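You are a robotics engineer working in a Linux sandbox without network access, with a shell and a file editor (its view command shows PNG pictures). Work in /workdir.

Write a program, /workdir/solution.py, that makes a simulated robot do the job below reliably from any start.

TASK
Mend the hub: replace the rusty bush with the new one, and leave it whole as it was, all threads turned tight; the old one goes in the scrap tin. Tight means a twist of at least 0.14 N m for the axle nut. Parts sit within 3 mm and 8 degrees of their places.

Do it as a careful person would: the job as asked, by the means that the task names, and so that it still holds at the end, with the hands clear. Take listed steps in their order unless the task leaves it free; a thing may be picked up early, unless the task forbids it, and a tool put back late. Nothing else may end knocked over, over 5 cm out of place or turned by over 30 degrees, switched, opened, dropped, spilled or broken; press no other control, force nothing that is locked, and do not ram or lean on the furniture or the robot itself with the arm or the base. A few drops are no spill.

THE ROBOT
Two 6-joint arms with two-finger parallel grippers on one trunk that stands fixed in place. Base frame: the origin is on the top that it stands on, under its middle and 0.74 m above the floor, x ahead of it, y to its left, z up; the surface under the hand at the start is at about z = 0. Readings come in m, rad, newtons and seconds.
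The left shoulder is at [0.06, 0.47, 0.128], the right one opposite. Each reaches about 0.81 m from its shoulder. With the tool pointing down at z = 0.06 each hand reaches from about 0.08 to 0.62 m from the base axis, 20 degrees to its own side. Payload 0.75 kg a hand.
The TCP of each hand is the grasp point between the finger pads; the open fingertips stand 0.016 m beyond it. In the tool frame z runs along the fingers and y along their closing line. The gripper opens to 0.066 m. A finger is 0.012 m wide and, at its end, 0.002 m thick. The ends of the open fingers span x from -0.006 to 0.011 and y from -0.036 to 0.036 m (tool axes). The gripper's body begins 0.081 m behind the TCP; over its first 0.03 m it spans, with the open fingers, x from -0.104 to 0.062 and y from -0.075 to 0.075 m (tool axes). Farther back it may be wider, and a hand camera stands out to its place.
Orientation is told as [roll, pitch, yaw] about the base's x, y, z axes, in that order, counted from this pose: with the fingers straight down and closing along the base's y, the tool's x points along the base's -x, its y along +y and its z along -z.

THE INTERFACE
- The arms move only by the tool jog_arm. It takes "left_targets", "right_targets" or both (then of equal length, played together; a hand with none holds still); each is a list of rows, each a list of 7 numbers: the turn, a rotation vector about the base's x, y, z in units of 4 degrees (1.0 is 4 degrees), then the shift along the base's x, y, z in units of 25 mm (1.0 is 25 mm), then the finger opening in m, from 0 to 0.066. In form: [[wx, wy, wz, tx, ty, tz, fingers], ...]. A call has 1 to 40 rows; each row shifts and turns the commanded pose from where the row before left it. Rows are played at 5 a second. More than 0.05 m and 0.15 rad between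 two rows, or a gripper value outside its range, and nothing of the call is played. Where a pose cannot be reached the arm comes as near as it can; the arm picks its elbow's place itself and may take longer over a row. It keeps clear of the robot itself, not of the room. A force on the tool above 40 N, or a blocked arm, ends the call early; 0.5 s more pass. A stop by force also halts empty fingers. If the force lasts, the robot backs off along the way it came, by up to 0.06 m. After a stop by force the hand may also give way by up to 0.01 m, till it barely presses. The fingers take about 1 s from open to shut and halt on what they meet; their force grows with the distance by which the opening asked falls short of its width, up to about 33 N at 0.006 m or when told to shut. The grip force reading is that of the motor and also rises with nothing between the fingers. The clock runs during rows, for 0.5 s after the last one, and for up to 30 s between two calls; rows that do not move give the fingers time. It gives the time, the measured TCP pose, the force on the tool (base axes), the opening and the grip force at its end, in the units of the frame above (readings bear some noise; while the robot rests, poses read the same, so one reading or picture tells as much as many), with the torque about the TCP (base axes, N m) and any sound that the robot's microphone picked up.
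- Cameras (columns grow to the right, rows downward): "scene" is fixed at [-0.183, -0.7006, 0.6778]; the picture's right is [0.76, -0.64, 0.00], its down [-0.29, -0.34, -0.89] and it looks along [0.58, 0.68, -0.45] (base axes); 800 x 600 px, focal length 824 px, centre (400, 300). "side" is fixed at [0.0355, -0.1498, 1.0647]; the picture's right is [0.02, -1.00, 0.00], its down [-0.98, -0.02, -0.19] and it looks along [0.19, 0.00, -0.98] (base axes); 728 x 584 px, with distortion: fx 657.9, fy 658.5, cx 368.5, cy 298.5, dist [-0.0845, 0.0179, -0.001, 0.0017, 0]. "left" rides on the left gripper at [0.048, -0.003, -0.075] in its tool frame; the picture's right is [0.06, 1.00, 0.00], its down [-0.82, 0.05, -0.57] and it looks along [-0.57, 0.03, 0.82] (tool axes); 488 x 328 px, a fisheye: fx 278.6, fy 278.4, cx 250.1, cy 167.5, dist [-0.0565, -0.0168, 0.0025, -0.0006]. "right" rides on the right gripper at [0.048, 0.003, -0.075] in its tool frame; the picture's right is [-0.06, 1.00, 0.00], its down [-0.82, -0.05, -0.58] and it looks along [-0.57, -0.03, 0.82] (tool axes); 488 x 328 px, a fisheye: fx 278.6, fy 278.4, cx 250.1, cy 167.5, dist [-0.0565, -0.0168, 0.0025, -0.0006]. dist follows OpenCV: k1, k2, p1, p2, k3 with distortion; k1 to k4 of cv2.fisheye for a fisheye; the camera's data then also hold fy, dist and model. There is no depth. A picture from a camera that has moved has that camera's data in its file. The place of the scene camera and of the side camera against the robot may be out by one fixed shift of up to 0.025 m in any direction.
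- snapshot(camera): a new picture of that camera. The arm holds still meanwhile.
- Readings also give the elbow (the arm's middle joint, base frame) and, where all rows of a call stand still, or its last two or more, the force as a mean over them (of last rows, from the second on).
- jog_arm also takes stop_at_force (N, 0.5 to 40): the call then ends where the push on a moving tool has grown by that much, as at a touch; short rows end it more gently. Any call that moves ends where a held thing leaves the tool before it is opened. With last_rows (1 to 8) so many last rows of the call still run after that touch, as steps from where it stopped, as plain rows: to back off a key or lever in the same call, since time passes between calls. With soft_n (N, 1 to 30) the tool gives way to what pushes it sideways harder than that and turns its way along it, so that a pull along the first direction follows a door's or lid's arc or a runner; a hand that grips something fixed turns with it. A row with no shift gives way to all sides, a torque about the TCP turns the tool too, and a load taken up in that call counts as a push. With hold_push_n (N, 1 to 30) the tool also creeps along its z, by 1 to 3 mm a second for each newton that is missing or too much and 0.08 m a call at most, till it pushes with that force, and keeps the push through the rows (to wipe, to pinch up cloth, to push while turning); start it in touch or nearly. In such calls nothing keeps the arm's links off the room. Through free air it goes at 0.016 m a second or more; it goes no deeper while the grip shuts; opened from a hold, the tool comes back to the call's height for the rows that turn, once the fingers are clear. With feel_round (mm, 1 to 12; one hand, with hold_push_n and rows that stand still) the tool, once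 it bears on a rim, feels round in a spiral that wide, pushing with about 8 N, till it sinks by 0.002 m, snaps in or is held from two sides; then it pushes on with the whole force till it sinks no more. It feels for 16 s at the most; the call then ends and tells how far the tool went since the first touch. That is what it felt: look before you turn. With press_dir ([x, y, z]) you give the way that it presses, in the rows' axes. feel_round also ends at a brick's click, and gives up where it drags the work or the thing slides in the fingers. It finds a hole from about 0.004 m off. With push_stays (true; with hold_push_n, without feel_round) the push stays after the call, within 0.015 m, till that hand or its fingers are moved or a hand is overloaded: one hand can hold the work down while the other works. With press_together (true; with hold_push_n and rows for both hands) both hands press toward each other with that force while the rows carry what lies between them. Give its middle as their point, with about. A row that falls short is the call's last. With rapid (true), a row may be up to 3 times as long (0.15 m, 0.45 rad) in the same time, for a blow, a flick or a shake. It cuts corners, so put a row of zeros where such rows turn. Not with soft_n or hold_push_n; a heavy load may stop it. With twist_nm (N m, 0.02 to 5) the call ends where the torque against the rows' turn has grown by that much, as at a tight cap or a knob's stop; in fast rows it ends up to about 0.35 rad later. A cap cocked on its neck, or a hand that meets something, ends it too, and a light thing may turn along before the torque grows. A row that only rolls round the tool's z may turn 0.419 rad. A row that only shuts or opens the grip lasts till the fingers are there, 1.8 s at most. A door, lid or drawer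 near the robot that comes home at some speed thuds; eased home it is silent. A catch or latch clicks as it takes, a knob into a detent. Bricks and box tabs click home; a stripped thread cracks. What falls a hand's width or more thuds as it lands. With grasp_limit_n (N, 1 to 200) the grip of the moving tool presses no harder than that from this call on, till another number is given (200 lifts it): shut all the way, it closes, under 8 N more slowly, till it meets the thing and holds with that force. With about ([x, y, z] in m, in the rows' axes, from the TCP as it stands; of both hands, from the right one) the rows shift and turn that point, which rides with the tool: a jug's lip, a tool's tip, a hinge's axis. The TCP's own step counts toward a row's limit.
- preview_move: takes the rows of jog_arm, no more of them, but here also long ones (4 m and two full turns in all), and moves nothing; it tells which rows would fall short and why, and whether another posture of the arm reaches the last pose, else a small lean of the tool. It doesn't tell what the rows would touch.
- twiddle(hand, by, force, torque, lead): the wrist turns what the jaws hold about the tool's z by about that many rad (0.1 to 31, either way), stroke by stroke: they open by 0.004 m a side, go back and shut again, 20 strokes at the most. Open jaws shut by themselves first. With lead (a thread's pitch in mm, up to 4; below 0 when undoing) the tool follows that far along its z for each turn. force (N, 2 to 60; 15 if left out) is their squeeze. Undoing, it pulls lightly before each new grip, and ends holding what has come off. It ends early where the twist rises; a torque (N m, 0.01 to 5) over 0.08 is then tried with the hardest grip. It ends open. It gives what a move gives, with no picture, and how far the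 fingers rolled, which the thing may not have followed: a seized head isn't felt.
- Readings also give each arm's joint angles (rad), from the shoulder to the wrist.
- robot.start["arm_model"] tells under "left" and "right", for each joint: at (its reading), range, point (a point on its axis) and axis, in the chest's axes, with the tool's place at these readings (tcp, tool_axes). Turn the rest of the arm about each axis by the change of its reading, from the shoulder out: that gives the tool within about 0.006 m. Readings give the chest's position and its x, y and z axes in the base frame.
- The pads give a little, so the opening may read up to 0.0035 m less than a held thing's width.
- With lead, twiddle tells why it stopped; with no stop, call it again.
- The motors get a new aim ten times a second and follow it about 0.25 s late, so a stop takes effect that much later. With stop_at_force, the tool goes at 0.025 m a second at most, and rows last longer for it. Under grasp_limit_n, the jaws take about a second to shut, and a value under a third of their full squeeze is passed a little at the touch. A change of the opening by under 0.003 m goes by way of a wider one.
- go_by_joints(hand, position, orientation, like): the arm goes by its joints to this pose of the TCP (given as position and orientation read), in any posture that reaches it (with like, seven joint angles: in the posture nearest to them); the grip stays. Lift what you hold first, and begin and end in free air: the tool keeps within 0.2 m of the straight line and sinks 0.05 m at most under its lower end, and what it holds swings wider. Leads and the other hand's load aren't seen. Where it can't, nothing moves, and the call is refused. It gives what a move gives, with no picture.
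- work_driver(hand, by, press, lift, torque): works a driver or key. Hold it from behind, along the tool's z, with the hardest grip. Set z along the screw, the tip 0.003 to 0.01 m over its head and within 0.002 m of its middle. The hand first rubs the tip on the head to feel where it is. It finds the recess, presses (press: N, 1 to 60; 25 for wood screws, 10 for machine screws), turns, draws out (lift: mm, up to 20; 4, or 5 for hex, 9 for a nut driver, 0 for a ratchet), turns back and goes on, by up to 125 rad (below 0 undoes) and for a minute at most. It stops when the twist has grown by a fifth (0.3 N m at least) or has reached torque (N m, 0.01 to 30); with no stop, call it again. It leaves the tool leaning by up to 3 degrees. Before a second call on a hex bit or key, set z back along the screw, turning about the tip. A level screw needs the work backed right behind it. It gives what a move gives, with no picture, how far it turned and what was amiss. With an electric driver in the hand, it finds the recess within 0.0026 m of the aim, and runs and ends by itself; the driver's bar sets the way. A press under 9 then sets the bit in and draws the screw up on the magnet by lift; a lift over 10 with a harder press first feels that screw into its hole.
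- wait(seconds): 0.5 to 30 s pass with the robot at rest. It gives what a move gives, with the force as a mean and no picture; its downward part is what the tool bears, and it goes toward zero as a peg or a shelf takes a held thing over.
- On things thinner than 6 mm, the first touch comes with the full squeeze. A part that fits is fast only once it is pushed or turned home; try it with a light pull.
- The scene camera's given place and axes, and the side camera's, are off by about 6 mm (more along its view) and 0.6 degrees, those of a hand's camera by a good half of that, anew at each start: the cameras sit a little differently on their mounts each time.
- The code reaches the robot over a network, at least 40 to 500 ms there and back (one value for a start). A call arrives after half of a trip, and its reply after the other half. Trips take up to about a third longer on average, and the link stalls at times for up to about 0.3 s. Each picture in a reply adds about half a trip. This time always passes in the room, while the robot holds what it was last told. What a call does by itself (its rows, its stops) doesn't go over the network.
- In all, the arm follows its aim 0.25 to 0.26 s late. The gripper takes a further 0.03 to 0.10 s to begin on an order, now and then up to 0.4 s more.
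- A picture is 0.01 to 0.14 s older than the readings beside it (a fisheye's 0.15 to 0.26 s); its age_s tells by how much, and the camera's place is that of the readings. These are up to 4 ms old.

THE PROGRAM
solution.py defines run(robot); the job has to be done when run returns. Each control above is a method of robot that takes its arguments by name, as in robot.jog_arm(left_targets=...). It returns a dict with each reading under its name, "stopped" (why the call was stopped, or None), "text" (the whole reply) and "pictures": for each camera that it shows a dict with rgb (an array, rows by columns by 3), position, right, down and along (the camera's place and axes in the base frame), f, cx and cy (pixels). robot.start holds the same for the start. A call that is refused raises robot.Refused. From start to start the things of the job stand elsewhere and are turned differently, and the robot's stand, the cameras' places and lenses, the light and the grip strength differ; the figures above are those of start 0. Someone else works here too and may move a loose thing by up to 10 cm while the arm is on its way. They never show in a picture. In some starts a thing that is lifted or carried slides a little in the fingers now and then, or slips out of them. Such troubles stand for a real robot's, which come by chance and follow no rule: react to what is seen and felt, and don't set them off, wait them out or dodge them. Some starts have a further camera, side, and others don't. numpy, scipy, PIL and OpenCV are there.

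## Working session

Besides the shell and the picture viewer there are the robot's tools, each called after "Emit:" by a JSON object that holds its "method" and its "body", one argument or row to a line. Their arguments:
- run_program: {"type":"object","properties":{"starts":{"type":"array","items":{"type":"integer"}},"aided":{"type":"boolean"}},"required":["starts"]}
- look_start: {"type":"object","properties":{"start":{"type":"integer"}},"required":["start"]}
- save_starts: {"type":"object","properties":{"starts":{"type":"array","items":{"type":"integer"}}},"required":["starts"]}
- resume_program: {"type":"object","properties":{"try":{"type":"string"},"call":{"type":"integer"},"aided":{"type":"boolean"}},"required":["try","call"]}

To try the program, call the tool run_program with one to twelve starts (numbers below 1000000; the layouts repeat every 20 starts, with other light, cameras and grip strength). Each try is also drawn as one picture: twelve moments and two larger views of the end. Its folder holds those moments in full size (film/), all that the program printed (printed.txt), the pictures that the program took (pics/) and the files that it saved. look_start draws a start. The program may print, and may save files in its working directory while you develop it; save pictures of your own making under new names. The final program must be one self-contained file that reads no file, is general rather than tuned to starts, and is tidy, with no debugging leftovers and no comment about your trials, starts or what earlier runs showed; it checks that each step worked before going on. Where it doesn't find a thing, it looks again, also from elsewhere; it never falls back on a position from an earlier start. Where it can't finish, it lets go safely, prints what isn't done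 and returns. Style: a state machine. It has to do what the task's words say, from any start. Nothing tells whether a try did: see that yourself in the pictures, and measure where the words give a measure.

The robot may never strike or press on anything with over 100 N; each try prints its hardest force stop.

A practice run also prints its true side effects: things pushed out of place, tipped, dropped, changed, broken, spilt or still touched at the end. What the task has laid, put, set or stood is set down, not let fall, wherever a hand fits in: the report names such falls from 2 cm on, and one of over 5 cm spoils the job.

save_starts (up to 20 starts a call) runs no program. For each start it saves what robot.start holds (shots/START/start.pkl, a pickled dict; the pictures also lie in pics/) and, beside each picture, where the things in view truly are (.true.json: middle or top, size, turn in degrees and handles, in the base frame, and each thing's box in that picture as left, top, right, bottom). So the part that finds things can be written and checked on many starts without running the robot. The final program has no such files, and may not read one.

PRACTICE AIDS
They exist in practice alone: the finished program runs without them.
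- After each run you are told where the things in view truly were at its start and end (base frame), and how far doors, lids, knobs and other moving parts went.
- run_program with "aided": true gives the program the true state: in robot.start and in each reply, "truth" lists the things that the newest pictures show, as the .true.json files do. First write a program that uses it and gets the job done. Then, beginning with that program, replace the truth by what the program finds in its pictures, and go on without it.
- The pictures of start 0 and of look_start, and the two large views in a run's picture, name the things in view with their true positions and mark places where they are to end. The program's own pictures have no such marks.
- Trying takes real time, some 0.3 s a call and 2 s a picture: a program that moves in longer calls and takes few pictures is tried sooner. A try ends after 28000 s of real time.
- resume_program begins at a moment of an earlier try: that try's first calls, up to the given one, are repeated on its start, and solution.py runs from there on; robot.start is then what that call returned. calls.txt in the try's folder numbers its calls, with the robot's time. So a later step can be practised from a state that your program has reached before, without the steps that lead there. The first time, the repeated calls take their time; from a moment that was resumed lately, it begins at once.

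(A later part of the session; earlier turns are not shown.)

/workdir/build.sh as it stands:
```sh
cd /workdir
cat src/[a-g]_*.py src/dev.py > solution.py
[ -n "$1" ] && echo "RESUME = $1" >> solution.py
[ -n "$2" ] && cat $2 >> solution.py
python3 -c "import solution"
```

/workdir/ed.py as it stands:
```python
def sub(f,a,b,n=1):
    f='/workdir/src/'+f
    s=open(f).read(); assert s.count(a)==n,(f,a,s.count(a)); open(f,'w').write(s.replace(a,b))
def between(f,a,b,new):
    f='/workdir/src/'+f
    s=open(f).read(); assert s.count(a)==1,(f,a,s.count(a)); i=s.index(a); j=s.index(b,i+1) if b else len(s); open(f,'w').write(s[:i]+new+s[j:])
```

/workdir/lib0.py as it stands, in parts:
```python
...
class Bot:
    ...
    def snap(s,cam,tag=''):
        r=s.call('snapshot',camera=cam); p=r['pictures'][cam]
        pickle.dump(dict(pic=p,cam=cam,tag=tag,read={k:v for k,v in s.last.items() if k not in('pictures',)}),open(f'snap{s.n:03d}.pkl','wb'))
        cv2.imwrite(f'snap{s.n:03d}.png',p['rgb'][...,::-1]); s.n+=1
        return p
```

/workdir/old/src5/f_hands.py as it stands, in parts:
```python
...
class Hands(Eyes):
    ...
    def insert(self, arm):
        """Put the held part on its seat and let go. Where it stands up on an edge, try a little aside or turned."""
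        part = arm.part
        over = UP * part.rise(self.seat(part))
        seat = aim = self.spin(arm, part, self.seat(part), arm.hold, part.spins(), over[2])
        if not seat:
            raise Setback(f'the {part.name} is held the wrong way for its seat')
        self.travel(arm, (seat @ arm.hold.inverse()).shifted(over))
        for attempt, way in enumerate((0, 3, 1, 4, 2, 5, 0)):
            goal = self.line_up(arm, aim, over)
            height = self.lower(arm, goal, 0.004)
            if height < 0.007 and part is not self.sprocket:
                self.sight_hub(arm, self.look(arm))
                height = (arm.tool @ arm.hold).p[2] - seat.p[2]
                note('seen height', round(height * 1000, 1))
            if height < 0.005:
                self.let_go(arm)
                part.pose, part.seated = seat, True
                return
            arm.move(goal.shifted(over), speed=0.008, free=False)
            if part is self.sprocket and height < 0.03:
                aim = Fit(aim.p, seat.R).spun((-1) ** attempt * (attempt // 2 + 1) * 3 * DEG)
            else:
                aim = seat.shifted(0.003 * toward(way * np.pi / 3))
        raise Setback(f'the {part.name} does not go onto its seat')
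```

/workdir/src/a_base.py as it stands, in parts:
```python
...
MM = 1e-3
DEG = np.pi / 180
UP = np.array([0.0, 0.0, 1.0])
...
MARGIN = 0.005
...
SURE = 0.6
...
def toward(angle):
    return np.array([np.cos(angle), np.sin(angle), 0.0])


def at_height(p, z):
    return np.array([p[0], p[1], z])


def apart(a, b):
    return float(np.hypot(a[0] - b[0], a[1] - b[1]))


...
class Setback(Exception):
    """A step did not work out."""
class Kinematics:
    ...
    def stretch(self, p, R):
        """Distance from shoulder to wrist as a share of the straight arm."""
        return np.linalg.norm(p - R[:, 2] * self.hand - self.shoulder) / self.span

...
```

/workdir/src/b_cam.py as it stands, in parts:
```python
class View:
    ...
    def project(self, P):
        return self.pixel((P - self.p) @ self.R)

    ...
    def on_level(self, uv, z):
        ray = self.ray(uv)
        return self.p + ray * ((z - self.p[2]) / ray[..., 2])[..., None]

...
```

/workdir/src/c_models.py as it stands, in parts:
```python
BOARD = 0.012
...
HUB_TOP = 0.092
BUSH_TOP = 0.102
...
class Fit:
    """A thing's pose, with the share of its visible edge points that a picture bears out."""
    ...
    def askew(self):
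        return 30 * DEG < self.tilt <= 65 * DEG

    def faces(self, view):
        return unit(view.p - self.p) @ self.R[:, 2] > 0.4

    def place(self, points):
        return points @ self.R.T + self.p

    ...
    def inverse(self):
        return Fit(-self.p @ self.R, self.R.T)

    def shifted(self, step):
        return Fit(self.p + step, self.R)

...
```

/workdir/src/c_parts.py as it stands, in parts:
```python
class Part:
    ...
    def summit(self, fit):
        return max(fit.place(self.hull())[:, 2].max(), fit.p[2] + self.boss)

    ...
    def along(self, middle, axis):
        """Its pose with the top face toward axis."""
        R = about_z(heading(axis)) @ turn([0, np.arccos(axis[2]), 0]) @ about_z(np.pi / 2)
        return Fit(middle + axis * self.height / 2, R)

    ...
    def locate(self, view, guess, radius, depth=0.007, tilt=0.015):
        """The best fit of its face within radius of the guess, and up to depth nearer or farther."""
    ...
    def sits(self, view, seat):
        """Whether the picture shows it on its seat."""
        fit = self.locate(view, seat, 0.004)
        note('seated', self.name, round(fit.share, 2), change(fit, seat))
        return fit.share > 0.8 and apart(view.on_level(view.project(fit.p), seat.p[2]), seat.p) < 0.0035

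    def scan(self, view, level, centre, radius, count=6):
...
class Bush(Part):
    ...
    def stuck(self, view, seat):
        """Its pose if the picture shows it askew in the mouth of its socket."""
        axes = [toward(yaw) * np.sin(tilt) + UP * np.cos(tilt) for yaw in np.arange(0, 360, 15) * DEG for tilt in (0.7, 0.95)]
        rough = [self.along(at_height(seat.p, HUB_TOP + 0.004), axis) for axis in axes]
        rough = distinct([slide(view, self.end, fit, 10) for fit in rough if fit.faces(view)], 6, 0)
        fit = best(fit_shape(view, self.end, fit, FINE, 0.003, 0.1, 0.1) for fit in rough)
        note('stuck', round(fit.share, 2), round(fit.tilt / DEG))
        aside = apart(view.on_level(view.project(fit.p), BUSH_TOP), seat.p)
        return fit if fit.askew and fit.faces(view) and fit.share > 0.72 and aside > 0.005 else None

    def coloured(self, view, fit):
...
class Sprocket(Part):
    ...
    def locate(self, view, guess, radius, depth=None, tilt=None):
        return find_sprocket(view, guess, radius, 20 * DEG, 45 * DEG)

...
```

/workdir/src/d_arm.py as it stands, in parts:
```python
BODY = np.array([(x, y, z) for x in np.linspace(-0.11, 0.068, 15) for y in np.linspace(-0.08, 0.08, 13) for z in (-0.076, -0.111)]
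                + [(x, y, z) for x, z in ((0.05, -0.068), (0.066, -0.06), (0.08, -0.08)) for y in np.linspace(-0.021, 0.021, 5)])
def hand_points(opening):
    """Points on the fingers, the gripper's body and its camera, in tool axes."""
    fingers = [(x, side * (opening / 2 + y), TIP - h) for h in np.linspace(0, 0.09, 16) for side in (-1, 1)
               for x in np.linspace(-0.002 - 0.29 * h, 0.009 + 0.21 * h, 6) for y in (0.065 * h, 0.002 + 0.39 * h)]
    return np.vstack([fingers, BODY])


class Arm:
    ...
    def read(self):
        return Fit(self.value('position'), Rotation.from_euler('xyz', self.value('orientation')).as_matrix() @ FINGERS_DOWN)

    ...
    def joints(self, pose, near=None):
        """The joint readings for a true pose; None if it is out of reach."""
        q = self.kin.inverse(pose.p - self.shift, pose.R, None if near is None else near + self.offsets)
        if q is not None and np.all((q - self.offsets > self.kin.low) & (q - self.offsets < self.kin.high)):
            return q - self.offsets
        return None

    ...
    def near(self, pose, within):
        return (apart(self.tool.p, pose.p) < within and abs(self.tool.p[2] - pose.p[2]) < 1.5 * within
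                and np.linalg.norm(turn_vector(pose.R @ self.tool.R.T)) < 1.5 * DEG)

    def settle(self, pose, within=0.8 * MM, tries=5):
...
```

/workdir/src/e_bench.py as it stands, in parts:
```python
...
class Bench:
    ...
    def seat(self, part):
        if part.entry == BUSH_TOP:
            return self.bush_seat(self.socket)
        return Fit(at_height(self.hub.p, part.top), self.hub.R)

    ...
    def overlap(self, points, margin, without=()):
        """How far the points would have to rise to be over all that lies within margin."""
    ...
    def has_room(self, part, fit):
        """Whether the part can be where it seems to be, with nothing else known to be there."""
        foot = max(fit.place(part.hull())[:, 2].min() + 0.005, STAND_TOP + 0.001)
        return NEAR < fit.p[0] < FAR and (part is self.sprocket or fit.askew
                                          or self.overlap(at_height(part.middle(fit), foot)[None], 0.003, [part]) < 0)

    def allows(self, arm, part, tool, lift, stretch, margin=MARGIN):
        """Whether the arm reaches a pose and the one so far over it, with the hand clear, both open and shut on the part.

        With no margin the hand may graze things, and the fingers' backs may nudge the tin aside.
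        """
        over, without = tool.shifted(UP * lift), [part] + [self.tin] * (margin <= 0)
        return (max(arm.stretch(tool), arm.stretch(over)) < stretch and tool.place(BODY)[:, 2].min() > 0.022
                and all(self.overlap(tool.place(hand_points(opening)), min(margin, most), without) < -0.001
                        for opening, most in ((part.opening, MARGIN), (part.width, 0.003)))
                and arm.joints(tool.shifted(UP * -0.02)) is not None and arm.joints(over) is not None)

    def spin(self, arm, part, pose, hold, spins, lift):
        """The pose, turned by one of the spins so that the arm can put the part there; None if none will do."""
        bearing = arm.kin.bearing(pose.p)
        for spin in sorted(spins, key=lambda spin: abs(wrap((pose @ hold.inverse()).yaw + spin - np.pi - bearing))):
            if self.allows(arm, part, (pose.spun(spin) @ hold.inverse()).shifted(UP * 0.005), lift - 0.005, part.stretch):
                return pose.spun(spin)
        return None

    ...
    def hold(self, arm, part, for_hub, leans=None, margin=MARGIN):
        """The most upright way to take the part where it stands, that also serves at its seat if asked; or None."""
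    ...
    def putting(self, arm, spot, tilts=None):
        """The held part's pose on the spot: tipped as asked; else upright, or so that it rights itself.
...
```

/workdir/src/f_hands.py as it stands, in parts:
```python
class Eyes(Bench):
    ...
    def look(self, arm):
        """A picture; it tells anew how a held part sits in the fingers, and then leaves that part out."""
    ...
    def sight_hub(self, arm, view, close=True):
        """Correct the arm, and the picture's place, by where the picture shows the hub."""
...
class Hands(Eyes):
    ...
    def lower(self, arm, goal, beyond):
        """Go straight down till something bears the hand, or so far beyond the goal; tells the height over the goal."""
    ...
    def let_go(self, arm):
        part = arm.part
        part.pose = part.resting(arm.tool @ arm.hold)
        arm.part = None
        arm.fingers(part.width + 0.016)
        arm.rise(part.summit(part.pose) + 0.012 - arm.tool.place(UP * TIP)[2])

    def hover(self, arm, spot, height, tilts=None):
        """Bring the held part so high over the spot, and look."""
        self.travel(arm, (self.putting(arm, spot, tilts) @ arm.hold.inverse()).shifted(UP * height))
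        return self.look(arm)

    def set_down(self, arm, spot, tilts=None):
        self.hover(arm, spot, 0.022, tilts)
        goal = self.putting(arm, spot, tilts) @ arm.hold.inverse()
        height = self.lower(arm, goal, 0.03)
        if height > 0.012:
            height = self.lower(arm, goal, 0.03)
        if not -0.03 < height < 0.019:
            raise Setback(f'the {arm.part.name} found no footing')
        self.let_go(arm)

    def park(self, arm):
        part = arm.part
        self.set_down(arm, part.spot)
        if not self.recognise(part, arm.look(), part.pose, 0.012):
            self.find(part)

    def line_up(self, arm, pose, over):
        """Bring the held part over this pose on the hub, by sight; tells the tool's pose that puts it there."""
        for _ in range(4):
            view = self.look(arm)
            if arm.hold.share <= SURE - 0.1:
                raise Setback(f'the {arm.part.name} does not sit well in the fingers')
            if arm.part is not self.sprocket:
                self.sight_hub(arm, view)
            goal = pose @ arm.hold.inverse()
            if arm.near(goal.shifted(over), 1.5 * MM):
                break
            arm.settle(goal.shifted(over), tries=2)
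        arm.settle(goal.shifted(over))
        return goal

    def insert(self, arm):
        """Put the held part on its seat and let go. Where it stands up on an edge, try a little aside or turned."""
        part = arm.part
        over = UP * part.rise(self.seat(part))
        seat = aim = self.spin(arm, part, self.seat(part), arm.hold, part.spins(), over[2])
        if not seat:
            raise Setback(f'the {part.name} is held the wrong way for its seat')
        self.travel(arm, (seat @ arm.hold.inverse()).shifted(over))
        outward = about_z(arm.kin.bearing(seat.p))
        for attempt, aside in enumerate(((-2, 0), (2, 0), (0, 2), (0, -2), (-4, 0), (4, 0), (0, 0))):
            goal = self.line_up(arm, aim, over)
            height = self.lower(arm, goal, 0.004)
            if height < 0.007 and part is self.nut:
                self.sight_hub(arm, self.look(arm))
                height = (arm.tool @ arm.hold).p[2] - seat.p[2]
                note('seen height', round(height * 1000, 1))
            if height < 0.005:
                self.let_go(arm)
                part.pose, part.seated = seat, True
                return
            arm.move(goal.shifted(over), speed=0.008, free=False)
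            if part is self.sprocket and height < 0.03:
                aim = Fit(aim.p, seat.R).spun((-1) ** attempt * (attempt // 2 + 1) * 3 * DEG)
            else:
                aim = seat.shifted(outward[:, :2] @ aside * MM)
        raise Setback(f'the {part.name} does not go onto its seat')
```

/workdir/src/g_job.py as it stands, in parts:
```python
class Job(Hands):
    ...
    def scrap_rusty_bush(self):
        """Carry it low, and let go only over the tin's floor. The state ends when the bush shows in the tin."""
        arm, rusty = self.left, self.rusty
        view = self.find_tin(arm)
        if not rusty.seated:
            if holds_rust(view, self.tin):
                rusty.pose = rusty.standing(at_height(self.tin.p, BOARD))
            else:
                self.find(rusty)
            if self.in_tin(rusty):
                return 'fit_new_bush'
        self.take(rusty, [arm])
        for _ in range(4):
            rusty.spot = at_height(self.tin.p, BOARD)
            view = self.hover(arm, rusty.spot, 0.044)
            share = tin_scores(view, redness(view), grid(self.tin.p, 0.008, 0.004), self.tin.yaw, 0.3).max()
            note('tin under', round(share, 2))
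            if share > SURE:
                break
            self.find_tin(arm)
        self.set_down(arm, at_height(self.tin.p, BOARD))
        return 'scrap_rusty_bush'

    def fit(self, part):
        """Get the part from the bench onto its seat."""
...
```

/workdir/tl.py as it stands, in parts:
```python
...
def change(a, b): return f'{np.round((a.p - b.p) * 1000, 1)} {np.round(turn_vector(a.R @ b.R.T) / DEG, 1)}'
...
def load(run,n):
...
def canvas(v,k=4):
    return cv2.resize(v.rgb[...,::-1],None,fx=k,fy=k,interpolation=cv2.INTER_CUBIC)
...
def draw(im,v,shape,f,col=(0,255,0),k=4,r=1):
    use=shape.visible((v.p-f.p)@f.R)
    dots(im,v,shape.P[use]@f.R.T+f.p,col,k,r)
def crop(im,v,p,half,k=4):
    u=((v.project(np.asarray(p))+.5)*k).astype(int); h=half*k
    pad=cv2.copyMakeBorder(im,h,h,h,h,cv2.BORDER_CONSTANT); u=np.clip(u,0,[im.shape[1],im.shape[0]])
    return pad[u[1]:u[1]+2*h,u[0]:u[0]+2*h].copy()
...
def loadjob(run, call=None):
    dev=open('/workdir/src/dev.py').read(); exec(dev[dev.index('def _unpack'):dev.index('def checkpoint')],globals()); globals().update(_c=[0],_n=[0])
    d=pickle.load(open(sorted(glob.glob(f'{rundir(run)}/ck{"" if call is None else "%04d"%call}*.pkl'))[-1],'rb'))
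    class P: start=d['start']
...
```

View /workdir/v/a.png

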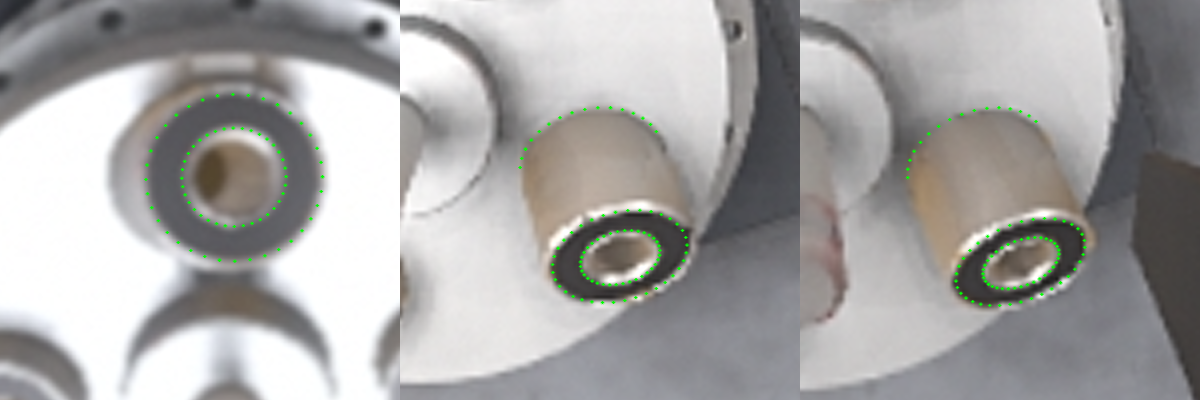

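```bash
cd /workdir; cat > e.py <<'EOF'
from ed import *
sub('c_models.py', "return 30 * DEG < self.tilt <= 65 * DEG", "return 12 * DEG < self.tilt <= 65 * DEG")
sub('c_parts.py', """        axes = [toward(yaw) * np.sin(tilt) + UP * np.cos(tilt) for yaw in np.arange(0, 360, 15) * DEG for tilt in (0.7, 0.95)]
        rough = [self.along(at_height(seat.p, HUB_TOP + 0.004), axis) for axis in axes]
""", """        rough = [self.along(at_height(seat.p, HUB_TOP + 0.004), toward(yaw) * np.sin(tilt) + UP * np.cos(tilt))
                 for yaw, tilt in product(np.arange(0, 360, 15) * DEG, (0.25, 0.45, 0.7, 0.95))]
""")
sub('c_parts.py', """        aside = apart(view.on_level(view.project(fit.p), BUSH_TOP), seat.p)
        return fit if fit.askew and fit.faces(view) and fit.share > 0.72 and aside > 0.005 else None
""", """        return fit if fit.askew and fit.faces(view) and fit.share > 0.72 and apart(fit.p, seat.p) > 0.003 else None
""")
sub('c_parts.py', """        return fit.share > 0.8 and apart(view.on_level(view.project(fit.p), seat.p[2]), seat.p) < 0.0035
""", """        aside = apart(view.on_level(view.project(fit.p), seat.p[2]), seat.p)
        return fit.share > 0.8 and aside < 0.0035 and fit.p[2] < seat.p[2] + 0.004
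""")
between('e_bench.py', "    def allows(self", "    def spin(self", '''    def is_clear(self, part, tool, margin):
        """Whether the hand is clear at this pose, both open and shut on the part.

        With no margin it may graze things, and the fingers' backs may nudge the tin aside.
        """
        without = [part] + [self.tin] * (margin <= 0)
        return tool.place(BODY)[:, 2].min() > 0.022 and all(
            self.overlap(tool.place(hand_points(opening)), min(margin, most), without) < -0.001
            for opening, most in ((part.opening, MARGIN), (part.width, 0.003)))

    def allows(self, arm, part, tool, lift, stretch, margin=MARGIN):
        """Whether the arm reaches a pose and the one so far over it, with the hand clear."""
        over = tool.shifted(UP * lift)
        return (max(arm.stretch(tool), arm.stretch(over)) < stretch and self.is_clear(part, tool, margin)
                and arm.joints(tool.shifted(UP * -0.02)) is not None and arm.joints(over) is not None)

''')
between('f_hands.py', "    def set_down(self", "    def park(self", '''    def set_down(self, arm, spot, tilts=None, beyond=0.03):
        self.hover(arm, spot, 0.022, tilts)
        goal = self.putting(arm, spot, tilts) @ arm.hold.inverse()
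        height = self.lower(arm, goal, beyond)
        if height > 0.012:
            height = self.lower(arm, goal, beyond)
        if not -0.03 < height < 0.019:
            raise Setback(f'the {arm.part.name} found no footing')
        self.let_go(arm)

''')
between('f_hands.py', "    def line_up(self", "    def insert(self", '''    def line_up(self, arm, pose, over):
        """Bring the held part over this pose on the hub, by sight; tells the tool's pose that puts it there."""
        for _ in range(4):
            view = self.look(arm)
            goal = pose @ arm.hold.inverse()
            if arm.hold.share <= SURE - 0.1 or not self.is_clear(arm.part, goal.shifted(UP * 0.005), -0.002):
                raise Setback(f'the {arm.part.name} does not sit well in the fingers')
            if arm.part is not self.sprocket:
                self.sight_hub(arm, view)
            if arm.near(goal.shifted(over), 1.5 * MM):
                break
            arm.settle(goal.shifted(over), tries=2)
        arm.settle(goal.shifted(over))
        return goal

''')
sub('f_hands.py', """            if height < 0.007 and part is self.nut:
                self.sight_hub(arm, self.look(arm))
                height = (arm.tool @ arm.hold).p[2] - seat.p[2]
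""", """            if height < 0.007 and part is not self.sprocket:
                self.sight_hub(arm, self.look(arm))
                height = part.summit(arm.tool @ arm.hold) - seat.p[2]
""")
sub('g_job.py', "self.set_down(arm, at_height(self.tin.p, BOARD))", "self.set_down(arm, at_height(self.tin.p, BOARD), beyond=-0.004)")
EOF
python3 e.py; grep -n "sits\|\.stuck" src/*.py; cat > t.py <<'EOF'
from tl import *
job=loadjob('045_start134',240); b=job.bush; seat=job.seat(b)
for n in (51,52,53):
    t=time.time(); f=b.stuck(load('045_start134',n),seat); print(n,f and (round(f.tilt/DEG),f.share),time.time()-t)
# seated bushes and empty sockets must not read as stuck
import re
for r in sorted(glob.glob('runs/04[45]_*'))[:24]:
    L=open(r+'/trace.txt').read().split('\n'); last=None; out=[]
    for i,l in enumerate(L):
        m=re.match(r'\d+ snap(\d+)',l)
        if m: last=int(m.group(1))
        if 'seated new bush' in l or '# rust' in l: out.append(last)
    if '134' in r: continue
    name=os.path.basename(r); res=[]
    for n in out[:2]:
        v=load(name,n); job.hub=Fit(*v.meta['hub']); 
        ck=sorted(glob.glob(r+'/ck*fit_sprocket*'))[0]; job.socket=pickle.load(open(ck,'rb'))['job']['socket'][1]
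        cam=v.p; 
        f=b.stuck(v,job.seat(b)); res.append(f and round(f.tilt/DEG))
    print(name,res)
EOF
python3 t.py | paste - - - | cut -c1-120
```

```text
src/c_parts.py:121:    def sits(self, view, seat):
src/c_parts.py:171:    def sits(self, view, seat):
src/c_parts.py:184:    def sits(self, view, seat):
src/c_parts.py:226:    def sits(self, view, seat):
src/c_parts.py:257:    def sits(self, view, seat):
src/f_hands.py:29:        """A picture; it tells anew how a held part sits in the fingers, and then leaves that part out."""
src/f_hands.py:78:        """Look whether the part sits on the hub, and tell the picture."""
src/f_hands.py:82:        part.seated = part.sits(view, self.seat(part))
src/f_hands.py:134:        stuck = isinstance(part, Bush) and part.stuck(view, self.seat(part))
src/g_job.py:44:        """Note how high the nut sits on the axle and how it is turned, if the picture shows that well."""
   # stuck 1.0 25	51 (25, np.float64(1.0)) 0.2199687957763672	   # stuck 0.97 26
52 (26, np.float64(0.9659090909090909)) 0.21972179412841797	   # stuck 0.91 26	53 (26, np.float64(0.9101123595505618)) 0
   # stuck 0.42 12	   # stuck 1.0 21	044_start121 [None, None]
   # stuck 0.42 15	   # stuck 0.95 7	044_start122 [None, None]
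   # stuck 0.48 13	   # stuck 0.82 13	044_start123 [None, 13]
   # stuck 0.44 14	   # stuck 0.98 8	044_start124 [None, None]
   # stuck 0.47 14	   # stuck 0.77 13	044_start125 [None, None]
   # stuck 0.51 13	   # stuck 0.99 15	044_start126 [None, None]
   # stuck 0.51 18	   # stuck 0.97 18	044_start127 [None, None]
   # stuck 0.37 19	   # stuck 0.73 13	044_start128 [None, None]
   # stuck 0.49 13	   # stuck 0.94 6	044_start129 [None, None]
   # stuck 0.59 16	   # stuck 0.99 7	044_start130 [None, None]
   # stuck 0.42 14	   # stuck 0.99 7	044_start131 [None, None]
   # stuck 0.51 16	   # stuck 0.8 5	044_start136 [None, None]
   # stuck 0.49 12	   # stuck 0.97 17	045_start132 [None, None]
   # stuck 0.5 12	   # stuck 0.96 18	045_start133 [None, None]
   # stuck 0.5 12	   # stuck 1.0 17	045_start135 [None, None]
   # stuck 0.46 14	   # stuck 0.99 6	045_start137 [None, None]
   # stuck 0.42 15	   # stuck 0.9 7	045_start138 [None, None]
   # stuck 0.39 14	   # stuck 0.96 8	045_start139 [None, None]
   # stuck 0.45 15	   # stuck 1.0 19	045_start140 [None, None]
   # stuck 0.45 15	   # stuck 1.0 18	045_start141 [None, None]
   # stuck 0.42 13	   # stuck 1.0 6	045_start142 [None, None]
   # stuck 0.52 11	   # stuck 0.86 11	045_start143 [None, None]
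   # stuck 0.41 13	   # stuck 0.96 16	045_start144 [None, 16]
```

```bash
cd /workdir; cat > e.py <<'EOF'
from ed import *
sub('c_parts.py', """        return fit if fit.askew and fit.faces(view) and fit.share > 0.72 and apart(fit.p, seat.p) > 0.003 else None
""", """        least = max(0.72, self.locate(view, seat, 0.002, 0.002).share + 0.1)
        return fit if fit.askew and fit.faces(view) and fit.share > least and apart(fit.p, seat.p) > 0.003 else None
""")
EOF
python3 e.py; sed -i 's/f=b.stuck(v,job.seat(b)); res.append(f and round(f.tilt\/DEG))/p=job.rusty if n==out[0] else b; f=p.stuck(v,job.seat(b)); res.append((f and round(f.tilt\/DEG), round(float(p.locate(v,job.seat(b),0.002,0.002).share),2)))/' t.py;  python3 t.py | paste - - - | cut -c1-120; ./build.sh "('045_start134',240)"
```

```text
   # stuck 1.0 25	51 (25, np.float64(1.0)) 0.283327579498291	   # stuck 0.97 26
52 (26, np.float64(0.9659090909090909)) 0.2930910587310791	   # stuck 0.91 26	53 (26, np.float64(0.9101123595505618)) 0.
   # stuck 0.77 14	   # stuck 1.0 21	044_start121 [(None, 0.79), (None, 1.0)]
   # stuck 0.71 17	   # stuck 0.95 7	044_start122 [(None, 0.83), (None, 1.0)]
   # stuck 0.75 27	   # stuck 0.82 13	044_start123 [(None, 0.85), (None, 1.0)]
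   # stuck 0.71 17	   # stuck 0.98 8	044_start124 [(None, 0.83), (None, 0.99)]
   # stuck 0.73 18	   # stuck 0.77 13	044_start125 [(None, 0.83), (None, 1.0)]
   # stuck 0.77 13	   # stuck 0.99 15	044_start126 [(None, 0.85), (None, 0.99)]
   # stuck 0.79 13	   # stuck 0.97 18	044_start127 [(None, 0.77), (None, 0.99)]
   # stuck 0.75 27	   # stuck 0.73 13	044_start128 [(None, 0.77), (None, 1.0)]
   # stuck 0.75 17	   # stuck 0.94 6	044_start129 [(None, 0.77), (None, 1.0)]
   # stuck 0.81 16	   # stuck 0.99 7	044_start130 [(None, 0.81), (None, 1.0)]
   # stuck 0.75 15	   # stuck 0.99 7	044_start131 [(None, 0.79), (None, 0.97)]
   # stuck 0.79 22	   # stuck 0.8 5	044_start136 [(None, 0.85), (None, 0.99)]
   # stuck 0.75 13	   # stuck 0.97 17	045_start132 [(None, 0.81), (None, 0.97)]
   # stuck 0.75 12	   # stuck 0.96 18	045_start133 [(None, 0.77), (None, 1.0)]
   # stuck 0.73 14	   # stuck 1.0 17	045_start135 [(None, 0.75), (None, 1.0)]
   # stuck 0.77 16	   # stuck 0.99 6	045_start137 [(None, 0.85), (None, 0.97)]
   # stuck 0.69 18	   # stuck 0.9 7	045_start138 [(None, 0.79), (None, 1.0)]
   # stuck 0.71 24	   # stuck 0.96 8	045_start139 [(None, 0.87), (None, 1.0)]
   # stuck 0.75 13	   # stuck 1.0 19	045_start140 [(None, 0.81), (None, 0.99)]
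   # stuck 0.81 15	   # stuck 1.0 18	045_start141 [(None, 0.79), (None, 1.0)]
   # stuck 0.79 17	   # stuck 1.0 6	045_start142 [(None, 0.77), (None, 1.0)]
   # stuck 0.68 20	   # stuck 0.86 11	045_start143 [(None, 0.83), (None, 0.97)]
   # stuck 0.75 18	   # stuck 0.96 16	045_start144 [(None, 0.79), (None, 1.0)]
```

Emit:
{"method": "resume_program", "body": {
  "try": "045_start134",
  "call": 240
}}

```text
start 134: the program ran to its end; ended at 1112 s after 281 calls; force stops 0; side effects: none; picture: runs/046_start134/film.png
truly, at the start (base frame, m): rear wheel hub middle [0.316, -0.073, 0.083], turned -99.0 degrees; bush middle [0.254, 0.079, 0.024], turned -39.0 degrees; gold sprocket middle [0.316, -0.073, 0.105], turned -99.0 degrees; axle spacer middle [0.316, -0.073, 0.132], turned -99.0 degrees; axle nut middle [0.316, -0.073, 0.144], turned -99.0 degrees; tin top [0.37, 0.212, 0.016], turned -91.0 degrees; grey job board middle [0.337, 0.028, 0.01], turned -91.0 degrees; scrap tin middle [0.37, 0.212, 0.027], turned -91.0 degrees; rear hub leaflet middle [0.594, 0.014, 0.133], turned -90.0 degrees
truly, at the end (base frame, m): rear wheel hub middle [0.317, -0.072, 0.083], turned -99.0 degrees; bush middle [0.295, -0.042, 0.09], turned 94.0 degrees; gold sprocket middle [0.317, -0.071, 0.105], turned -98.0 degrees; axle spacer middle [0.317, -0.071, 0.132], turned -98.0 degrees; axle nut middle [0.317, -0.072, 0.144], turned -35.0 degrees; rusty bush middle [0.376, 0.217, 0.028], turned -75.0 degrees; tin top [0.371, 0.213, 0.016], turned -91.0 degrees; brake pad carton middle [0.285, -0.48, 0.011], turned -90.0 degrees; spark plug carton middle [0.215, -0.48, 0.012], turned -90.0 degrees; fork seal carton middle [0.368,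 -0.48, 0.01], turned -90.0 degrees; orange t-shirt middle [0.458, 0.448, 0.044], its own corners (two of the hem, then the upper outer ends) [[0.552, 0.456, 0.003], [0.448, 0.429, 0.002], [0.539, 0.576, 0.012], [0.527, 0.388, 0.001]], the middle of its top edge [0.348, 0.479, 0.005], 12% lying open; green flat box left back ear middle [0.264, -0.589, 0.002], turned to 0.0 degrees (shut 90.0, open 0.0); scrap tin middle [0.371, 0.213, 0.027], turned -91.0 degrees; green flat box left lid wing middle [0.368, -0.599, 0.002], turned to 0.0 degrees (shut 90.0, open 0.0); green flat box left side middle [0.159, -0.589, 0.002], turned to 0.0 degrees (shut 90.0, open 0.0); green flat box left front ear middle [0.051, -0.589, 0.002], turned to -0.0 degrees (shut 90.0, open 0.0)
truly, parts that move: green flat box left back ear turns from 90 (shut) to 0 (open) degrees: 0 at the start, 0 to 0 on the way, 0 at the end; green flat box left lid wing turns from 90 (shut) to 0 (open) degrees: 0 at the start, 0 to 0 on the way, 0 at the end; green flat box left side turns from 90 (shut) to 0 (open) degrees: 0 at the start, 0 to 0 on the way, 0 at the end; green flat box back wall turns from 90 (shut) to 0 (open) degrees: -0 at the start, -0 to -0 on the way, -0 at the end; green flat box lid turns from 90 (shut) to 0 (open) degrees: 0 at the start, 0 to 0 on the way, 0 at the end; green flat box left front ear turns from 90 (shut) to 0 (open) degrees: -0 at the start, -0 to -0 on the way, -0 at the end
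[258] fit_new_bush: the new bush slipped out
[378] fit_spacer: the spacer is no longer where it was
```

```bash
cd /workdir; awk '/===== fit_sprocket/{exit} {print}' runs/046_start134/trace.txt | cut -c1-130 | head -100; grep -A3 "seen height" runs/046_start134/trace.txt | head -0;  grep -B3 "seen height" runs/046_start134/trace.txt | grep "#"; awk '/===== fit_spacer/{n++} n==1' runs/046_start134/trace.txt | cut -c1-130
```

```text
   # ===== fit_new_bush at call 240
241 532 l [279.8 400.1 253.3] [-0.5 -0.5 -0.2] F [ 2 -1  4] Tz 0.0 gap 66.0    
242 539 r [286.1 -51.8 195.8] [ 0.3 -0.8 61.5] F [0 0 2] Tz 0.0 gap 66.1    
243 snap52 r
   # recognise new bush 0.44 [ 2.1 10.9  4.5] [ 0. -0.  0.]
244 542 r [308.6 -77.2 186.1] [-0.   0.7 57.7] F [ 0  0 -3] Tz 0.04 gap 66.1    
245 snap53 r
   # hub 0.81 [ 0.9 -0.5  2.6] [ 0.1 -0.2 -0. ]
   # seated new bush 0.28 [-5.  -2.6  0.1] [-0.   0.1  0. ]
   # stuck 0.94 26
246 548 r [ 229.4 -326.   254. ] [ 0.1  9.8 40.3] F [4 4 2] Tz 0.0 gap 66.1    
247 snap54 r
   # spot new bush [ 0.3882 -0.2118  0.006 ]
248 550 r [ 229.2 -326.5  253.7] [-0.1  9.8 40.3] F [5 3 2] Tz 0.02 gap 34.0    
249 557 r [297.7 -22.2 128.4] [-8.2 11.8 62.8] F [-1 -3 -5] Tz 0.02 gap 34.0    
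250 snap55 r
   # recognise new bush 0.97 [-3.  -1.8  1.1] [-0.5 -0.1  0.1]
251 560 r [294.8 -22.3 131.8] [-8.6 11.5 62.7] F [ 2  4 -1] Tz 0.03 gap 34.0    
252 snap56 r
   # recognise new bush 0.93 [0.2 0.4 0. ] [-0.5 -0.2  0.1]
253 563 r [295.4 -21.9 116.9] [-8.9 11.4 62.9] F [-3 -6 -3] Tz 0.0 gap 34.0    
254 565 r [295.4 -21.8 117.4] [-8.9 11.5 62.9] F [-3 -8 -2] Tz 0.04 gap 34.0    
255 567 r [294.8 -22.6 113.7] [-8.9 11.9 62.9] F [2 3 1] Tz -0.02 gap 34.0    
256 568 r [294.3 -22.2 113.6] [-8.9 11.8 62.9] F [1 1 0] Tz 0.0 gap 25.1    
257 570 r [294.3 -22.3 123. ] [-8.9 11.9 62.7] F [-3 -8 -4] Tz 0.01 gap 25.1    
   # lift 0.6 [-2.9, -8.5, -4.4]
258 573 r [294.6 -21.  142.7] [-8.8 11.5 62.9] F [0 2 1] Tz -0.02 gap 0.0  stopped in row 8 (right hand): the held thing left the 
   # fit_new_bush: the new bush slipped out
259 574 r [294.6 -20.7 142.1] [-8.8 11.4 63. ] F [4 9 2] Tz -0.01 gap 16.1    
260 576 r [294.5 -21.2 169.7] [-8.8 11.3 63. ] F [0 1 2] Tz 0.02 gap 16.1    
   # ===== fit_new_bush at call 260
261 583 r [263.5 -78.8 141.1] [ -0.2 -14.7  62.6] F [2 5 2] Tz -0.01 gap 65.8    
262 snap57 r
   # recognise new bush 0.26 [19.9 12.5  2.5] [0. 0. 0.]
263 587 r [307.4 -77.6 188.3] [-0.1  0.2 57.7] F [2 6 3] Tz -0.01 gap 65.8    
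264 snap58 r
   # hub 0.82 [-0.2 -0.1  0.3] [0.1 0.2 0. ]
   # seated new bush 0.39 [ 5.5 -1.5  1.7] [-0.   0.1 -0. ]
   # stuck 0.94 48
265 594 r [ 228.9 -326.2  252.1] [ 0.   9.9 40. ] F [3 4 2] Tz 0.03 gap 65.8    
266 snap59 r
   # spot new bush [ 0.3882 -0.2118  0.006 ]
267 596 r [ 229.1 -327.2  251.8] [-0.2 10.1 39.9] F [4 4 3] Tz 0.01 gap 34.1    
268 604 r [303.1 -36.9 135.2] [  7.6  -1.1 128.5] F [5 8 3] Tz 0.02 gap 34.1    
269 snap60 r
   # recognise new bush 0.93 [-1.1 -0.6 -0.1] [-0.1 -0.   0.1]
270 607 r [300.4 -36.1 113.7] [  7.7  -1.5 128.9] F [3 6 1] Tz -0.03 gap 34.1    
271 608 r [300.3 -36.2 113.6] [  7.7  -1.5 128.9] F [1 3 0] Tz 0.01 gap 25.0    
272 610 r [300.6 -36.4 120.6] [  7.8  -1.2 128.9] F [ 8 10  1] Tz 0.02 gap 25.0    
   # lift 3.0 [7.5, 10.5, 0.8]
273 613 r [300.2 -37.1 140.6] [  8.1  -1.1 128.9] F [ 1  2 -1] Tz 0.02 gap 25.0    
   # lift 3.6 [1.2, 1.5, -1.2]
274 snap61 r
   # in hand new bush 0.97 [ 0.1  0.1 -0. ] [-0.  0. -0.]
275 620 r [ 396.7 -205.3   58.5] [ 0.2 37.9 40.5] F [ 0  0 -1] Tz -0.01 gap 25.0    
276 snap62 r
   # in hand new bush 0.94 [ 0.  0. -0.] [ 0. -0.  0.]
277 622 r [ 396.9 -205.9   56.9] [-0.2 37.8 40.2] F [0 0 1] Tz 0.01 gap 25.0    
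278 624 r [ 396.2 -206.1   52.8] [-0.1 38.  40.3] F [2 1 0] Tz -0.03 gap 25.0    
279 626 r [ 395.6 -205.9   48.1] [ 0.  38.1 40.3] F [ 2  1 -2] Tz -0.04 gap 25.0    
280 628 r [ 396.3 -206.1   45.6] [-0.2 37.8 40.3] F [2 2 0] Tz 0.01 gap 25.0    
281 629 r [ 395.1 -206.6   41.1] [-0.1 38.5 40.1] F [-5 -5 -2] Tz 0.0 gap 25.0    
282 631 r [ 395.5 -206.6   39.5] [-0.2 38.2 40.2] F [-5 -5 -2] Tz 0.05 gap 25.0    
283 633 r [ 396.  -206.1   39.1] [-0.2 38.  40.2] F [-3 -3  1] Tz -0.05 gap 25.0    
284 635 r [ 396.  -205.7   38.2] [-0.1 37.8 40.3] F [-10  -8   0] Tz -0.07 gap 24.6    
285 637 r [ 395.6 -205.1   36. ] [-0.1 37.8 40.3] F [3 4 6] Tz -0.04 gap 24.6    
286 639 r [ 395.5 -205.4   33.3] [-0.1 37.9 40.3] F [-1 -1  6] Tz -0.04 gap 25.0    
287 641 r [ 395.6 -205.3   32.6] [-0.2 37.8 40.2] F [-3 -2  8] Tz 0.01 gap 25.0    
288 642 r [ 395.1 -205.7   33.4] [-0.  38.  40.3] F [-3 -1 -1] Tz 0.03 gap 25.0    
   # lowered [-1.1  0.6 -3.6] [-0.   0.1  0.1]
289 644 r [ 395.  -205.6   33.4] [-0.  38.  40.4] F [-2 -1  0] Tz -0.02 gap 42.3    
290 646 r [ 394.5 -205.9   50.1] [-0.  38.4 40.3] F [ 2  2 -2] Tz 0.01 gap 42.3    
291 snap63 r
   # recognise new bush 0.97 [-0.1 -0.5  4.4] [-0.1  0.   0. ]
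292 648 r [ 394.5 -205.8   50.3] [ 0.1 38.4 40.3] F [ 3  2 -1] Tz 0.01 gap 46.1    
293 652 r [ 389.8 -211.1   55.8] [-0.   0.3 39.9] F [-2 -1 -2] Tz -0.03 gap 46.1    
294 snap64 r
   # recognise new bush 0.97 [-0.4 -0.2  1.9] [-0.1 -0.   0. ]
295 655 r [ 389.4 -210.8   42.5] [ 0.   0.3 40. ] F [ 0  1 -1] Tz -0.05 gap 46.1    
296 656 r [ 389.9 -210.3   42.3] [ 0.1  0.1 40. ] F [3 2 0] Tz 0.04 gap 25.1    
297 658 r [ 388.5 -211.2   50.5] [ 0.2  0.4 40.2] F [ 1  2 -1] Tz 0.02 gap 25.1    
   # lift 1.8 [0.9, 1.6, -1.1]
298 661 r [ 388.1 -211.5   70.3] [ 0.2  0.4 40. ] F [ 1  0 -2] Tz 0.05 gap 25.1    
   # lift 2.0 [0.9, 0.1, -2.0]
299 snap65 r
   # in hand new bush 0.91 [-0.2 -0.3 -0.2] [ 0. -0.  0.]
300 667 r [294.5 -33.3 140. ] [ 0.1  0.2 89.8] F [0 0 0] Tz 0.03 gap 25.1    
301 snap66 r
   # in hand new bush 0.88 [ 0.  -0.1 -0.1] [-0. -0.  0.]
   # hub 0.96 [-2.1 -0.1 -1.4] [-0.  -0.1 -0.1]
302 670 r [295.  -32.8 139. ] [ 0.2  0.2 89.7] F [-2 -5 -2] Tz 0.0 gap 25.1    
303 672 r [295.6 -31.5 140.9] [ 0.1 -0.1 89.7] F [2 7 2] Tz 0.01 gap 25.1    
304 snap67 r
   # in hand new bush 0.88 [-0. -0. -0.] [ 0. -0.  0.]
   # hub 0.93 [ 0.1  0.2 -0. ] [-0.  -0.1 -0.1]
305 674 r [295.1 -32.2 136.5] [ 0.3  0.3 89.8] F [1 1 0] Tz -0.01 gap 25.1    
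306 676 r [296.1 -30.3 136.2] [ 0.1 -0.3 89.8] F [3 6 3] Tz 0.01 gap 25.1    
307 678 r [295.2 -31.8 130. ] [ 0.2  0.1 89.9] F [ 0  0 -2] Tz 0.04 gap 25.1    
308 680 r [294.9 -32.2 127.7] [ 0.2  0.1 89.9] F [-3 -5 -2] Tz 0.0 gap 25.1    
309 682 r [295.  -32.1 124.7] [ 0.2  0.1 89.9] F [-3 -6 -2] Tz -0.01 gap 25.1    
   # in hand new bush 0.72 [-0.1  0.5  0.3] [-0. -0.  0.]
   # hub 0.58 [-0.6 -0.3 -0.6] [ 0.3 -0.   0.2]
   # hub 0.58 [-0.6 -0.3 -0.6] [ 0.3 -0.   0.2]
   # seen height -1.9
   # in hand spacer 0.6 [0.1 0.  0. ] [-0. -0.  0.]
   # hub 0.92 [-0.5 -0.4 -0.4] [-0.  -0.2 -0. ]
   # seen height 0.4
   # in hand axle nut 0.77 [-0.2 -0.5 -0.3] [-0. -0.  0.]
   # hub 0.94 [-0.4 -0.3 -0.3] [ 0.1 -0.   0. ]
   # seen height -0.0
   # ===== fit_spacer at call 373
374 816 r [ 139.8 -265.4  123.2] [ 0.4 -0.1 68.2] F [ 1  2 -3] Tz -0.04 gap 66.1    
375 snap77 r
   # recognise spacer 0.92 [ 1.7  1.8 -3.2] [ 0.1 -0.  -0. ]
376 818 r [ 140.1 -265.5  123.5] [ 0.3 -0.1 68.2] F [ 0 -1 -2] Tz -0.04 gap 41.9    
377 821 r [ 153.7 -234.7   38.8] [ 0.1 -0.1 69.8] F [-1  1 -1] Tz 0.02 gap 41.9    
378 snap78 r
   # recognise spacer 0.73 [-2.  -1.5  1.3] [0.1 0.2 0. ]
   # fit_spacer: the spacer is no longer where it was
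379 824 r [ 153.2 -234.1   65.3] [ 0.2 -0.6 69.7] F [ 0 -2 -1] Tz -0.02 gap 41.9    
```

```bash
cd /workdir; grep -B1 "no longer" runs/04[456]*/trace.txt runs/03[78]*/trace.txt | grep recog | cut -c1-140; cat > t.py <<'EOF'
from tl import *
job=loadjob('046_start134',373); s=job.spacer
v=load('046_start134',78); g=Fit(*v.meta['poses']['spacer'])
f=s.locate(v,g,0.012); print(f.share,job.has_room(s,f))
ims=[]
for o in (s,job.nut,job.bush):
    h=o.locate(v,f,0.002); print(o.name,h.share,change(h,f))
    im=canvas(v); draw(im,v,o.face,h); ims.append(crop(im,v,f.p,50))
cv2.imwrite('v/a.png',np.hstack(ims))
EOF
python3 t.py
```

```text
runs/045_start134/trace.txt-   # recognise new bush 0.28 [-1.6 -1.5  4.8] [ 0.2 -0.3 16.6]
runs/045_start135/trace.txt-   # recognise sprocket 0.26 [-2.   8.4 13.5] [-10.   -2.8  -5.1]
runs/045_start137/trace.txt-   # recognise sprocket 0.36 [-17.1   1.4  -3.9] [  7.   18.7 117.6]
runs/045_start141/trace.txt-   # recognise axle nut 0.03 [-14.6   2.2   5.9] [ 0.  0. -0.]
runs/046_start134/trace.txt-   # recognise spacer 0.73 [-2.  -1.5  1.3] [0.1 0.2 0. ]
runs/037_start108/trace.txt-   # recognise new bush 0.08 [ 8.1 -6.5  1.7] [ 0. -0. -0.]
runs/037_start113/trace.txt-   # recognise new bush 0.53 [-1.  -1.  -3.8] [-0.4  0.2  7.2]
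runs/037_start113/trace.txt-   # recognise new bush 0.32 [ 3.   2.5 -3.2] [ 0.7 -0.2 24.7]
runs/037_start113/trace.txt-   # recognise new bush 0.43 [ 0.2  0.4 -3.7] [ 0.3 -0.1  8.8]
runs/037_start113/trace.txt-   # recognise new bush 0.3 [ 5.6 10.1  2.6] [-0.4  0.2  9.3]
runs/037_start113/trace.txt-   # recognise new bush 0.38 [-3.1 -5.1 -8.6] [-0.4  0.2  6.1]
runs/037_start113/trace.txt-   # recognise new bush 0.36 [ 2.4  7.3 -0.6] [-0.   0.   2.4]
runs/038_start111/trace.txt-   # recognise spacer 0.1 [12.1 -2.9  1.2] [-0. -0.  0.]
runs/038_start115/trace.txt-   # recognise new bush 0.11 [10.   3.   6.6] [-0.  0. -0.]
0.7333333333333333 True
spacer 0.7333333333333333 [-0.  -0.1  0.2] [0.  0.2 0. ]
axle nut 0.8 [-1.8 -5.4 13.8] [  0.   -0.  -10.2]
new bush 0.3611111111111111 [ 0.5  2.  -4.6] [-0.2 -0.   0. ]
```

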